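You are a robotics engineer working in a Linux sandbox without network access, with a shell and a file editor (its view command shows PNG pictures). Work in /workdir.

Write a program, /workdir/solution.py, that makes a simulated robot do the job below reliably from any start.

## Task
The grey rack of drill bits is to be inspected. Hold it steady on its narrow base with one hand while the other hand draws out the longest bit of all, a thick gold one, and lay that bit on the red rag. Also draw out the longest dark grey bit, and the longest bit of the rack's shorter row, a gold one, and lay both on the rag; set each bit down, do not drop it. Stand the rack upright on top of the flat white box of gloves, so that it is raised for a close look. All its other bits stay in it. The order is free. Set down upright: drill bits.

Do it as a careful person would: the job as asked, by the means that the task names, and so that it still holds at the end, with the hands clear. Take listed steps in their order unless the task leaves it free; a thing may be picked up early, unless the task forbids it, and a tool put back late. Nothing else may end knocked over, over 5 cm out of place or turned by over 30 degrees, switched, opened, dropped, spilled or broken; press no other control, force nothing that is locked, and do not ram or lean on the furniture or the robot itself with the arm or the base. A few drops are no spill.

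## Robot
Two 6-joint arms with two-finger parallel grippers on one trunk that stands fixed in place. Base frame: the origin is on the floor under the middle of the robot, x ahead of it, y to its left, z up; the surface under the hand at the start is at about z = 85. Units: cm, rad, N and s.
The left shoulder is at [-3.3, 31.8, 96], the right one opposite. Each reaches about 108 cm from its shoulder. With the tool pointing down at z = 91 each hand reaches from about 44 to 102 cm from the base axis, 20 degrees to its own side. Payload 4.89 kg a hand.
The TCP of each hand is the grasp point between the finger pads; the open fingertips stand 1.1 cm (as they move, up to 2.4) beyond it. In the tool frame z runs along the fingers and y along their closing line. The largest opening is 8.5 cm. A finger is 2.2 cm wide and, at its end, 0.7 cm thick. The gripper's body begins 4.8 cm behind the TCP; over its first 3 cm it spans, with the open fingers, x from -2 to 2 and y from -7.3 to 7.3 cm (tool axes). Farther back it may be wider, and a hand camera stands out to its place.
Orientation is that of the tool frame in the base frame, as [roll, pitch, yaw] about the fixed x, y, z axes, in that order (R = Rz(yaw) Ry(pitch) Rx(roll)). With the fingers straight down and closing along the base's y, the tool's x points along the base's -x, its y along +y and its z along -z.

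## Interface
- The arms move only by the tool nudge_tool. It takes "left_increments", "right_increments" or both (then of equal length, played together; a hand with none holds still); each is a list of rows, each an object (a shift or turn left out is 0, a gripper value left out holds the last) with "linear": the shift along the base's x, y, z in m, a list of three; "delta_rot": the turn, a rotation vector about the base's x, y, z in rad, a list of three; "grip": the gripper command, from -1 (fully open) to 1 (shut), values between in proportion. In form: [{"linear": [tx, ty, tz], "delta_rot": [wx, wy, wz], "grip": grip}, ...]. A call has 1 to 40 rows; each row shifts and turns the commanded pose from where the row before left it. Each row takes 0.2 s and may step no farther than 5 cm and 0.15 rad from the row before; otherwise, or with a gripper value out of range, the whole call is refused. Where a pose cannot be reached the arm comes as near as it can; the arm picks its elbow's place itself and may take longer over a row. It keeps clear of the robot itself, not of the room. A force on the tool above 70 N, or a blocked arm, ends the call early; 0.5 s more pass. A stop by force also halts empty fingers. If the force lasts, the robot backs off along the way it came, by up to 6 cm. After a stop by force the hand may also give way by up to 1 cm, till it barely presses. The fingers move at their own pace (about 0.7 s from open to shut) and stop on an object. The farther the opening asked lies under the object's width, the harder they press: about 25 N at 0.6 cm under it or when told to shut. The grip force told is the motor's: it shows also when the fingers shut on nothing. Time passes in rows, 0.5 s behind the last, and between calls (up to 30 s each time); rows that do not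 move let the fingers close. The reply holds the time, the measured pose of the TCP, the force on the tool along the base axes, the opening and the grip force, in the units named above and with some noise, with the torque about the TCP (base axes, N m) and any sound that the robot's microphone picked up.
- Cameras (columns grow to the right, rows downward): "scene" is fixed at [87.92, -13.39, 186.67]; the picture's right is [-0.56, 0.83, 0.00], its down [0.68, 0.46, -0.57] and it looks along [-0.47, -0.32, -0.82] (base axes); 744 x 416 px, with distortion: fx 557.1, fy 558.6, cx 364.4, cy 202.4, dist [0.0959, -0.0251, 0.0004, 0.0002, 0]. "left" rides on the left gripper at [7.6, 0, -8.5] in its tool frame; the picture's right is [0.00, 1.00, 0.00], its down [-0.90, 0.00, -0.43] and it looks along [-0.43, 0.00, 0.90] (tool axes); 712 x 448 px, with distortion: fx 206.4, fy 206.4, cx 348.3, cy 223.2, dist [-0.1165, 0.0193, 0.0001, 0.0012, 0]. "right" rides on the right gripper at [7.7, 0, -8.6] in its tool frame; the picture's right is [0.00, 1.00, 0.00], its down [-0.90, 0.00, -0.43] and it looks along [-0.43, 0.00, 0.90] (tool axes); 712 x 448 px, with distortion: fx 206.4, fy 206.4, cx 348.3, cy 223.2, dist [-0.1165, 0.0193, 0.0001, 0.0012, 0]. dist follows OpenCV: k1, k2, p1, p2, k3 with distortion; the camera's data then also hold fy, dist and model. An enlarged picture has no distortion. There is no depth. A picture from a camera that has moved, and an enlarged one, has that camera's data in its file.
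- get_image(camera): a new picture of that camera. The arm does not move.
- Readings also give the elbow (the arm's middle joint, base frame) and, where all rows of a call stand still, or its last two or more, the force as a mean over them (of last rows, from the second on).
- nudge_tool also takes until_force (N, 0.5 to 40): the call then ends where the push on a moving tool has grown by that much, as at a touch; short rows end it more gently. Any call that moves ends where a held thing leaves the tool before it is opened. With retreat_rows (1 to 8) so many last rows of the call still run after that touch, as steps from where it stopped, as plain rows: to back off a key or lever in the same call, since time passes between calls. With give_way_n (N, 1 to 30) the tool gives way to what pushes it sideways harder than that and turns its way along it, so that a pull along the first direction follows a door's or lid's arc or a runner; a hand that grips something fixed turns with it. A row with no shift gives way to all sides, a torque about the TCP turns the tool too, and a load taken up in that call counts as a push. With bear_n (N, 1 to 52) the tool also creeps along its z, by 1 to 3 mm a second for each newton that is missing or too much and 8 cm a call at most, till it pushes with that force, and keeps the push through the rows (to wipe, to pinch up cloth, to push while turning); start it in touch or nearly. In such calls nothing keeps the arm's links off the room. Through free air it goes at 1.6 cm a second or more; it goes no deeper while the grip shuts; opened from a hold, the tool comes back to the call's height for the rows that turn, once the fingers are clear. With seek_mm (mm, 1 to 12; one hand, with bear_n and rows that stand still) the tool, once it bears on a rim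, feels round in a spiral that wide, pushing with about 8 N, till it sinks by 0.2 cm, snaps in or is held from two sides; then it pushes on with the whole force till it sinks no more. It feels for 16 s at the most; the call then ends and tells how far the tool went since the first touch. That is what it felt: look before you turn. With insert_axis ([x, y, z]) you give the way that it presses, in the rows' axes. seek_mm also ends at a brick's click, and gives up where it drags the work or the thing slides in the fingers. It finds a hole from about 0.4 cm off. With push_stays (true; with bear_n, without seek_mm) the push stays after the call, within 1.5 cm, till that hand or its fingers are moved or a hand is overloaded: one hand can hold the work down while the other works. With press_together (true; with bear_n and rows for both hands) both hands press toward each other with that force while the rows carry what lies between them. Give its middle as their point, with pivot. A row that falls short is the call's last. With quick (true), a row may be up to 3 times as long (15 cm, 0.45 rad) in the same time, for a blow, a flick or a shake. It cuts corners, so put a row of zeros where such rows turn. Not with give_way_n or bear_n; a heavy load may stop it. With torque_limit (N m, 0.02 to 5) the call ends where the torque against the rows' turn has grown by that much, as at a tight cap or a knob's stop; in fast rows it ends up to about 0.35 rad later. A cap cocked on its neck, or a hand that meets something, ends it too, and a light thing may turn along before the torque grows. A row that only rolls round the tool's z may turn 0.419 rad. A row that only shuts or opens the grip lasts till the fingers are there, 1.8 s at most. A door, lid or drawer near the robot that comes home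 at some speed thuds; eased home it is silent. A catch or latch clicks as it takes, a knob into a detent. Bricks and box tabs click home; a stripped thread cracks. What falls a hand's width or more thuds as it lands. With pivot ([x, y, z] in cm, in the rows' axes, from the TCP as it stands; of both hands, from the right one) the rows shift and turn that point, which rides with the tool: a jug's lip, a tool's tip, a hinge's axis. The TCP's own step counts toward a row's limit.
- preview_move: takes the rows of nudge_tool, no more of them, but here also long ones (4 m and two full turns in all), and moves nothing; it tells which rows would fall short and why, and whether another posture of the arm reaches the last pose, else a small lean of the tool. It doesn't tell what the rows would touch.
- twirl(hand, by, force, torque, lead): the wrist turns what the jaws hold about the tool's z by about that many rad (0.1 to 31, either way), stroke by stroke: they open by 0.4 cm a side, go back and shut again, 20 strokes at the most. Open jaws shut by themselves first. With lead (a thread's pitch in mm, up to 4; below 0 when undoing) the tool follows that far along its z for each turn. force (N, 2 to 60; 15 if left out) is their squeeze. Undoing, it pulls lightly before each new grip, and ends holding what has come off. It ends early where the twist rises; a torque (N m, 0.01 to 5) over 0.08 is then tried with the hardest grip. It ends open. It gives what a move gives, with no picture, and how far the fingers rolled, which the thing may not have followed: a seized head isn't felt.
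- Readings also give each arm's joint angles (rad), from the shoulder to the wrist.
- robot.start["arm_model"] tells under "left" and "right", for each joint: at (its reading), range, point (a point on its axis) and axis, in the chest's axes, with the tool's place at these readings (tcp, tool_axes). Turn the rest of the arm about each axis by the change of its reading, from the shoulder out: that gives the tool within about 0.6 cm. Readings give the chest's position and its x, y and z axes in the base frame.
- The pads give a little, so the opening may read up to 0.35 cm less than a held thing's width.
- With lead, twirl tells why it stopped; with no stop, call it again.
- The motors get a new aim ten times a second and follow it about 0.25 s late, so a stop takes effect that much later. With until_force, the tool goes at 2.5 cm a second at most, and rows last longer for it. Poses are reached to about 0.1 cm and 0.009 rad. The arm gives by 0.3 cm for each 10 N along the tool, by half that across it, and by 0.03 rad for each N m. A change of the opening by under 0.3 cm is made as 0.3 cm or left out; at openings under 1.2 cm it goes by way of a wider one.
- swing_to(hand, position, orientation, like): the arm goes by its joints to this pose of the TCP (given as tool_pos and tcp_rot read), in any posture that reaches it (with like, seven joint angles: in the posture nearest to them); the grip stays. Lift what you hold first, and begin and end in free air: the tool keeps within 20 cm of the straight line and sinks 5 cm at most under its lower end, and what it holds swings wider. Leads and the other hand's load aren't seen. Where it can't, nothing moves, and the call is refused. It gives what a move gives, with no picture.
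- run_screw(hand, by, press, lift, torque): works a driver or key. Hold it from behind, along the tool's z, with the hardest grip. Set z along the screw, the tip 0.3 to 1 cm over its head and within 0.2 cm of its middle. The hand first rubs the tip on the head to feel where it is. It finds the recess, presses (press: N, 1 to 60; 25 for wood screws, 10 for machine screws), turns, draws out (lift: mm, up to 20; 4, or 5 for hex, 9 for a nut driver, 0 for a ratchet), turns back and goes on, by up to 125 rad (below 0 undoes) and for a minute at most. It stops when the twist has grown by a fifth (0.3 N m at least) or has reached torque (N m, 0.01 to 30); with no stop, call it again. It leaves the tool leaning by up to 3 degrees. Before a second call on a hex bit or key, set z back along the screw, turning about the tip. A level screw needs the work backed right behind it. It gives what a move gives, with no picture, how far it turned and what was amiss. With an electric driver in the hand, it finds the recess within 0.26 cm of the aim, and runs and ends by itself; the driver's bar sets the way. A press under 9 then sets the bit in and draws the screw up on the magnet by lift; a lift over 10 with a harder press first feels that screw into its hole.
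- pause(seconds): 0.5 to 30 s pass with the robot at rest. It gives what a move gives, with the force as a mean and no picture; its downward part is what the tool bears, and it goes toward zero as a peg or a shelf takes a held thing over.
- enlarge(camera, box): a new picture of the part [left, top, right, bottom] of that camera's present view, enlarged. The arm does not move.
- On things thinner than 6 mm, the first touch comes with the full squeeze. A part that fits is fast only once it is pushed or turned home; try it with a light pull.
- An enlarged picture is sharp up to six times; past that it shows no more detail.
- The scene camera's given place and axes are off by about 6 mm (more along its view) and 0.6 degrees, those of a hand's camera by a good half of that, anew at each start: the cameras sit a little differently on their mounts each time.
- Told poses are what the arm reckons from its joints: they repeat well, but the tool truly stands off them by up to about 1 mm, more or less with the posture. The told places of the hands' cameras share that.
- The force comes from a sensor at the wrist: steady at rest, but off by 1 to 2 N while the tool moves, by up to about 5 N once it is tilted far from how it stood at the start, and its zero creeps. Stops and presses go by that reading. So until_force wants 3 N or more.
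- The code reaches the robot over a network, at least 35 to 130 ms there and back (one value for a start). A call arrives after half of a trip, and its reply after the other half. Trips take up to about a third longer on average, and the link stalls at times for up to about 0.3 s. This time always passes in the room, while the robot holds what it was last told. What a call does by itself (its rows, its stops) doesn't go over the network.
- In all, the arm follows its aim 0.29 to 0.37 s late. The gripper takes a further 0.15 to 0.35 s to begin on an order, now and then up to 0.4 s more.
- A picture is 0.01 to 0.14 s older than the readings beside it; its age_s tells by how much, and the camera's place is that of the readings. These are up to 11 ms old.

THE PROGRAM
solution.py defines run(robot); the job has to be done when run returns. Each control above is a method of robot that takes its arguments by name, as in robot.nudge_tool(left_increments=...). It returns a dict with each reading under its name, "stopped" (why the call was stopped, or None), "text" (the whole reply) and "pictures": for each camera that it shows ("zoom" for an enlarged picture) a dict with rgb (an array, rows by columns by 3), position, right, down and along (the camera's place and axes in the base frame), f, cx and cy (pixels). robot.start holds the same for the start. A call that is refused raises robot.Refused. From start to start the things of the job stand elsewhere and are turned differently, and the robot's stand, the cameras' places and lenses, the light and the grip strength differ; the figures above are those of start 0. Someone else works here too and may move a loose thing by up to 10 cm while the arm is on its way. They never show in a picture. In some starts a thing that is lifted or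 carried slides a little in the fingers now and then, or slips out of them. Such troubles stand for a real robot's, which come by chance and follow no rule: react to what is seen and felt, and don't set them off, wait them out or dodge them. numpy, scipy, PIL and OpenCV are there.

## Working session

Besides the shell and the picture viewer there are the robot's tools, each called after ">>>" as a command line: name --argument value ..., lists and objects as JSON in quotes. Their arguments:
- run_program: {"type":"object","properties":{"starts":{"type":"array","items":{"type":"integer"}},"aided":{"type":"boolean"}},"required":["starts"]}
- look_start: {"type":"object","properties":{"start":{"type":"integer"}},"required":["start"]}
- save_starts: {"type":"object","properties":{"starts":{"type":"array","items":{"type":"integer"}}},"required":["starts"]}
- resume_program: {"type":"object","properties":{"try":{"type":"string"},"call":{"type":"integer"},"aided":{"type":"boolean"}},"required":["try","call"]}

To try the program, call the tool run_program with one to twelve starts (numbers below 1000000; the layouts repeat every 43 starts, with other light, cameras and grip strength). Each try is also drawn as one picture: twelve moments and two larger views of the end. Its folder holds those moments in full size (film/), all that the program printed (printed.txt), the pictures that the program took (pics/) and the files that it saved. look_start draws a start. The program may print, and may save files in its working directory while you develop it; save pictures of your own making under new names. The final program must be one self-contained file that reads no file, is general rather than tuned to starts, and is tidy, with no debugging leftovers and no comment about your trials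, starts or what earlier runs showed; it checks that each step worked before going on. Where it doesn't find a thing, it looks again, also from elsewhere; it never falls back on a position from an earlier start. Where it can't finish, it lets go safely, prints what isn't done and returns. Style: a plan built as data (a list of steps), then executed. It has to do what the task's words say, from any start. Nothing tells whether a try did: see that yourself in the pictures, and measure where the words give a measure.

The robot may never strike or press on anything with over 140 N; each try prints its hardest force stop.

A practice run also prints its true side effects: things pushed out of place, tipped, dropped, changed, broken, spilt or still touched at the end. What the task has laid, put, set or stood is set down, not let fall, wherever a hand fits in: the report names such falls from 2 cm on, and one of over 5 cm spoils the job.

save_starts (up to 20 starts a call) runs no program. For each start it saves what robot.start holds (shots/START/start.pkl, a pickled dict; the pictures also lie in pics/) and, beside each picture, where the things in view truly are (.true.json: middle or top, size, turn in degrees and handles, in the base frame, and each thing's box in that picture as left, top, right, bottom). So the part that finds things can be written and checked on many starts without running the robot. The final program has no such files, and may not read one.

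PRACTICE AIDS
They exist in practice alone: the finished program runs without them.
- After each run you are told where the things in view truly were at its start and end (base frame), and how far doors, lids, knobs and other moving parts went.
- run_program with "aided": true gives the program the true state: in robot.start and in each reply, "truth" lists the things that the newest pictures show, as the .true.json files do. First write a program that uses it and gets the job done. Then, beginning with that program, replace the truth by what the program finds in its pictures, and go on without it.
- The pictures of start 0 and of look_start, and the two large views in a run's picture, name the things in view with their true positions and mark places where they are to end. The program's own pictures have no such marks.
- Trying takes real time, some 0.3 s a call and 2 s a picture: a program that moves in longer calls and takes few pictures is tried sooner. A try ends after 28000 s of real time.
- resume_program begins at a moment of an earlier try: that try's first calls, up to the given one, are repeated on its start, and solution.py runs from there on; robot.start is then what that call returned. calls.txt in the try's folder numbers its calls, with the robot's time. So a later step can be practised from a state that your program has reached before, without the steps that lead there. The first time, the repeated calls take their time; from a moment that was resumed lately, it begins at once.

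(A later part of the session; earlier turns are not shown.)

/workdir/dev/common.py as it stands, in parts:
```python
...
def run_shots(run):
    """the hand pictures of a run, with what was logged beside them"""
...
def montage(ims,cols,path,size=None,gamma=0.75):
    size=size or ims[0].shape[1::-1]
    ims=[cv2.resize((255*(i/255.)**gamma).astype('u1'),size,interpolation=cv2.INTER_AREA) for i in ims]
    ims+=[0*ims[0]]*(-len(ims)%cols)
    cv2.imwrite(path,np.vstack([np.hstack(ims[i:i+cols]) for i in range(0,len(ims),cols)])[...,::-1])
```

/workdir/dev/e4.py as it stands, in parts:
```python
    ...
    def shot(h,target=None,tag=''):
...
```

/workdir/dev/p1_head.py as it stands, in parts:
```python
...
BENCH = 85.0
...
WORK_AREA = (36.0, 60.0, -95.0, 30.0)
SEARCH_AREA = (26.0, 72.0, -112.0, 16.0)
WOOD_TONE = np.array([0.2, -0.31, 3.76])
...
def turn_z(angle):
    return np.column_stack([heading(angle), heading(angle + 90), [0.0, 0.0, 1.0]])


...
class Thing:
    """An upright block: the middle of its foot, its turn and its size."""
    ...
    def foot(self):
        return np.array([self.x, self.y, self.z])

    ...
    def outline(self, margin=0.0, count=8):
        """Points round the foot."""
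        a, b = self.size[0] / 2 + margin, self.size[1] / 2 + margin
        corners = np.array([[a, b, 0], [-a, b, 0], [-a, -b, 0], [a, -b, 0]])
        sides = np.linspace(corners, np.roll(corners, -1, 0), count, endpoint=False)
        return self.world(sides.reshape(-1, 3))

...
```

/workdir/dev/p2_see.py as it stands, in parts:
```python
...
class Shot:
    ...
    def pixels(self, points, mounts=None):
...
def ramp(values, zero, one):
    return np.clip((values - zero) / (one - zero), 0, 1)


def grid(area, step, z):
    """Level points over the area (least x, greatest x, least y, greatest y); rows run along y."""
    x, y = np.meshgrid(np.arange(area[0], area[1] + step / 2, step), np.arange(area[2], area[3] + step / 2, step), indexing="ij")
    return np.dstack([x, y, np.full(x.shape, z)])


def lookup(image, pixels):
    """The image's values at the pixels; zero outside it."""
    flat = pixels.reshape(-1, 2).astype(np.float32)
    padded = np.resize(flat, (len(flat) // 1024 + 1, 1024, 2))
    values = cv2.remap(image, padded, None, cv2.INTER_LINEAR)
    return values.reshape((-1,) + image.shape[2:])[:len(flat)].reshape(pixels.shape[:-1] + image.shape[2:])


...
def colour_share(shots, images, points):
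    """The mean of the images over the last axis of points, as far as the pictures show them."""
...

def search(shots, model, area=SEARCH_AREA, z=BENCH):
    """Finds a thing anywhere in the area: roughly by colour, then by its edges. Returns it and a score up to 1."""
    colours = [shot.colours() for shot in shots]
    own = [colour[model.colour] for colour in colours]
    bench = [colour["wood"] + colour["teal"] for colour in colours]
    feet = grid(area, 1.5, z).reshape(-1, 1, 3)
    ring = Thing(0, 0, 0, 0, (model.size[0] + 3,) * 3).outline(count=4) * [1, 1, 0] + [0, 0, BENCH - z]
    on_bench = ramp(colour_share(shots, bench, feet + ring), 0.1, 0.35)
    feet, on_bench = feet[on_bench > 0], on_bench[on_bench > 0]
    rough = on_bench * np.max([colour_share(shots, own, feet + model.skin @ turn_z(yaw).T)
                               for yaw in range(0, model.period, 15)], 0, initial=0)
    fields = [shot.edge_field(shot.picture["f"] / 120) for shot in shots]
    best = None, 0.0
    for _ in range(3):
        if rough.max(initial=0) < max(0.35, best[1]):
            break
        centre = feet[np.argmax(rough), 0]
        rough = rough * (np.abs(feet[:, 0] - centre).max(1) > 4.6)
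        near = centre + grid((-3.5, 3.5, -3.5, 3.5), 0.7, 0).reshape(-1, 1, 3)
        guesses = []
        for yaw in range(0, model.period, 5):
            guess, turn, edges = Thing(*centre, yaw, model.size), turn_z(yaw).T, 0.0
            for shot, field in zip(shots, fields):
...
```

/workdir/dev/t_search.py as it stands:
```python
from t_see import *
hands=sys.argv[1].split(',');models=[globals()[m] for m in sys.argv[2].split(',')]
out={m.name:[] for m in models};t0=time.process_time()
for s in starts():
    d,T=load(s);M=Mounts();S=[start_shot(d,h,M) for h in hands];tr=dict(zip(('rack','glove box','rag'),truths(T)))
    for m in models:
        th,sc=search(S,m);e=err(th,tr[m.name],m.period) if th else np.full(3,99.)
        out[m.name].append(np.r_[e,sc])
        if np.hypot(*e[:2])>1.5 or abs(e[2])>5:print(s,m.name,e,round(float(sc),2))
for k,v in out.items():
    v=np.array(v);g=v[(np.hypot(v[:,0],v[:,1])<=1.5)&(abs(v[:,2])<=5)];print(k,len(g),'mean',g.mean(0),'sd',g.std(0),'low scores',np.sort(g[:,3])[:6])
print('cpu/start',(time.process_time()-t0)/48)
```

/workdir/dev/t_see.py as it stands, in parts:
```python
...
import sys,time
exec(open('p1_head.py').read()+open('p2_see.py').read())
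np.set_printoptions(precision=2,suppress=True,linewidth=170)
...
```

View /workdir/dev/out/z.png

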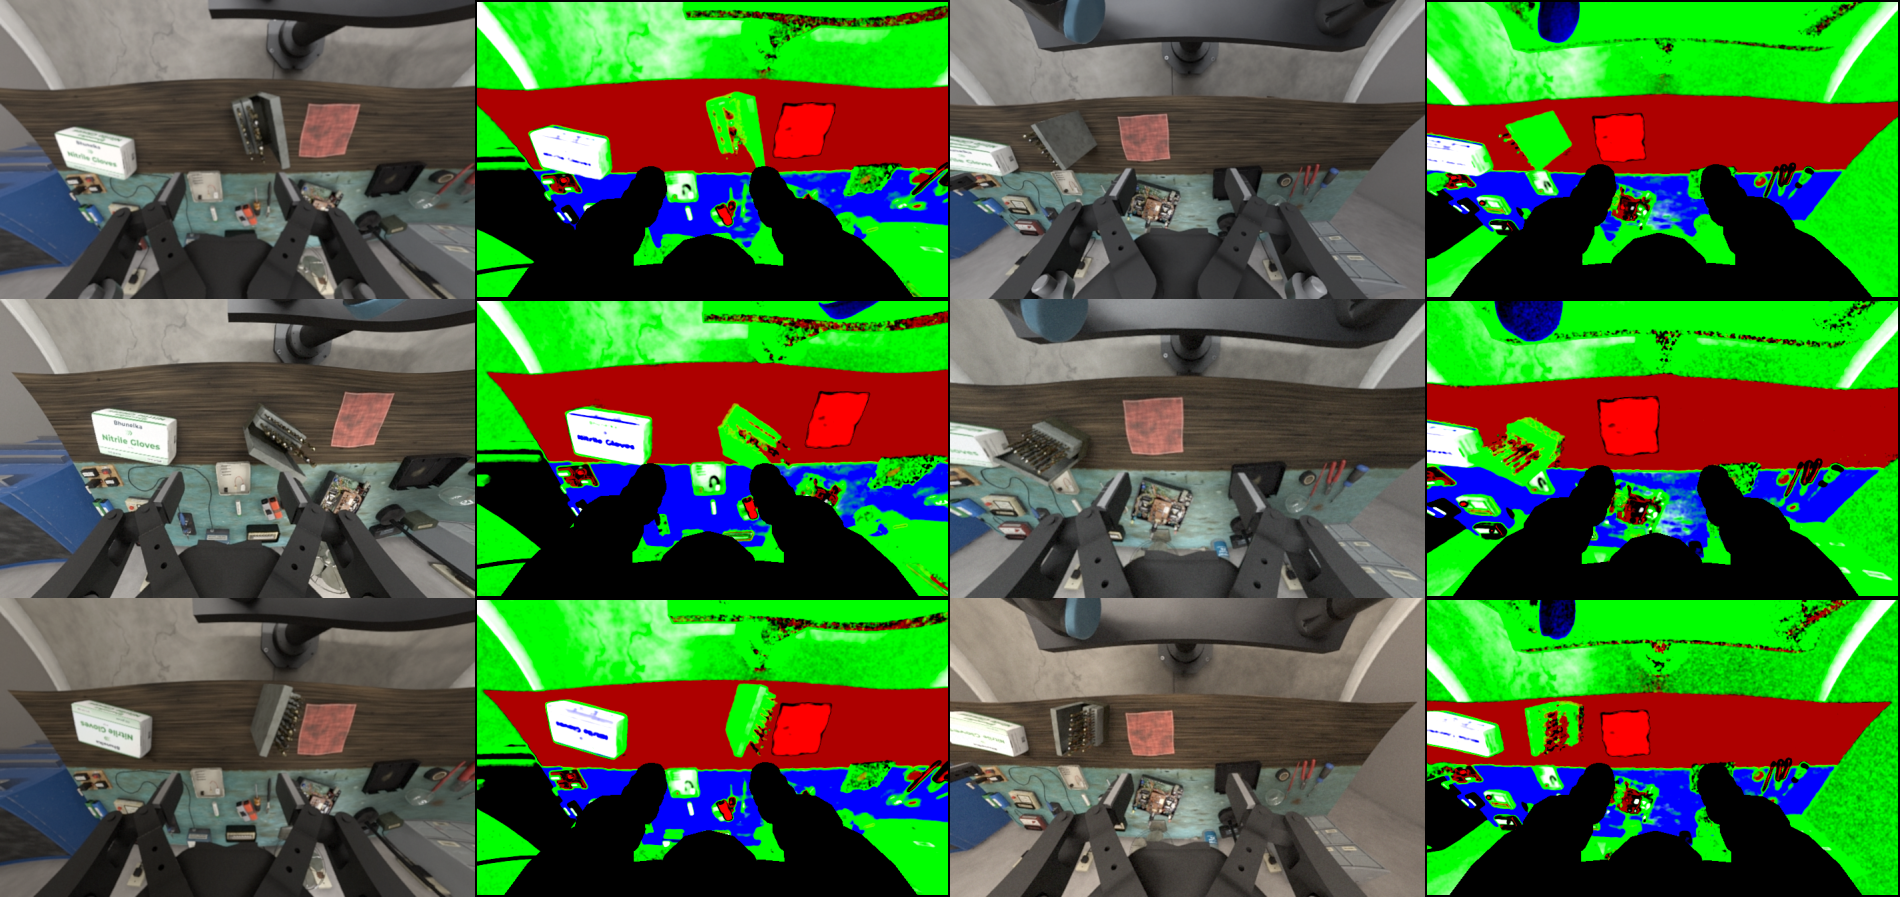

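```bash
cd /workdir/dev; python3 - <<'E'
s=open('p2_see.py').read()
s=s.replace('''def search(shots, model, area=SEARCH_AREA, z=BENCH):
    """Finds a thing anywhere in the area: roughly by colour, then by its edges. Returns it and a score up to 1."""
    colours = [shot.colours() for shot in shots]
    own = [colour[model.colour] for colour in colours]
    bench = [colour["wood"] + colour["teal"] for colour in colours]
    feet = grid(area, 1.5, z).reshape(-1, 1, 3)
    ring = Thing(0, 0, 0, 0, (model.size[0] + 3,) * 3).outline(count=4) * [1, 1, 0] + [0, 0, BENCH - z]
    on_bench = ramp(colour_share(shots, bench, feet + ring), 0.1, 0.35)
    feet, on_bench = feet[on_bench > 0], on_bench[on_bench > 0]
    rough = on_bench * np.max([colour_share(shots, own, feet + model.skin @ turn_z(yaw).T)
                               for yaw in range(0, model.period, 15)], 0, initial=0)
''','''def find_strip(shots):
    """The bare wooden part of the bench, as an area; None if the pictures don't show it."""
    ground = grid(SEARCH_AREA, 0.5, BENCH)
    wood = np.max([lookup(shot.colours()["wood"] * shot.free, shot.pixels(ground)) for shot in shots], 0) > 0.5
    rows = np.flatnonzero(wood.mean(1) > 0.5 * wood.mean(1).max())
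    if len(rows) < 30:
        return None
    columns = np.flatnonzero(wood[rows].mean(0) > 0.4)
    return ground[rows[0], 0, 0], ground[rows[-1], 0, 0], ground[0, columns[0], 1], ground[0, columns[-1], 1]


def search(shots, model, area, z=BENCH):
    """Finds a thing anywhere in the area: roughly by colour, then by its edges. Returns it and a score up to 1."""
    own = [shot.colours()[model.colour] for shot in shots]
    feet = grid(area, 1.5, z).reshape(-1, 1, 3)
    rough = np.max([colour_share(shots, own, feet + model.skin @ turn_z(yaw).T) for yaw in range(0, model.period, 15)], 0)
''').replace("rough.max(initial=0)","rough.max()")
open('p2_see.py','w').write(s)
s=open('p1_head.py').read()
s=s.replace("SEARCH_AREA = (26.0, 72.0, -112.0, 16.0)","SEARCH_AREA = (15.0, 85.0, -125.0, 25.0)")
open('p1_head.py','w').write(s)
s=open('t_search.py').read()
s=s.replace("    for m in models:\n        th,sc=search(S,m)","    A=np.array(find_strip(S));st.append(A-np.repeat(tr['rag'].foot[:2],2))\n    for m in models:\n        th,sc=search(S,m,A+[2,-2,2,0])").replace("t0=time","st=[];t0=time")+"st=np.array(st);print(st.min(0),st.max(0))\n"
open('t_search.py','w').write(s)
E
(OMP_NUM_THREADS=1 timeout 570 python3 t_search.py right,left RACK > /tmp/o1 &  OMP_NUM_THREADS=1 timeout 570 python3 t_search.py right RACK,BOX >/tmp/o2; wait); cat /tmp/o1 /tmp/o2
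```

```text
rack 48 mean [ 0.06 -0.1  -0.04  0.68] sd [0.24 0.26 0.39 0.1 ] low scores [0.46 0.51 0.52 0.52 0.52 0.52]
cpu/start 2.0584966386041668
[ -16.8   13.7 -103.3   39.2] [-13.8  15.2 -98.8  49.2]
2 rack [  -0.8     3.4  -159.13] 0.32
4 rack [   0.2     6.3  -179.36] 0.67
18 rack [  -0.19    6.74 -176.72] 0.57
21 rack [ 12.91 -61.28 -15.13] 0.36
24 rack [  -0.53    6.91 -179.71] 0.43
27 rack [  0.41   6.69 179.96] 0.69
43 rack [  0.89   2.37 136.64] 0.43
45 rack [ 84.01  -3.2  121.08] 0.37
87 rack [-39.57  57.83 100.17] 0.36
rack 39 mean [ 0.14 -0.14  0.08  0.7 ] sd [0.31 0.38 0.4  0.11] low scores [0.52 0.54 0.56 0.56 0.58 0.6 ]
glove box 48 mean [ 0.05 -0.16  0.11  0.85] sd [0.47 0.58 0.58 0.1 ] low scores [0.52 0.62 0.69 0.71 0.72 0.74]
cpu/start 1.4761240203333335
[ -22.3   12.7 -103.3   31.7] [-13.3  15.2 -98.8  49.2]
```

```bash
cd /workdir/dev; ./r <<'E'
from t_see import *
S=run_shots('008')
montage([S[i]['pic']['rgb'] for i in (6,7,10,11,12,17,20,21,23)],3,'out/z.png',size=(640,403))
E
```

```text
(no output)
```

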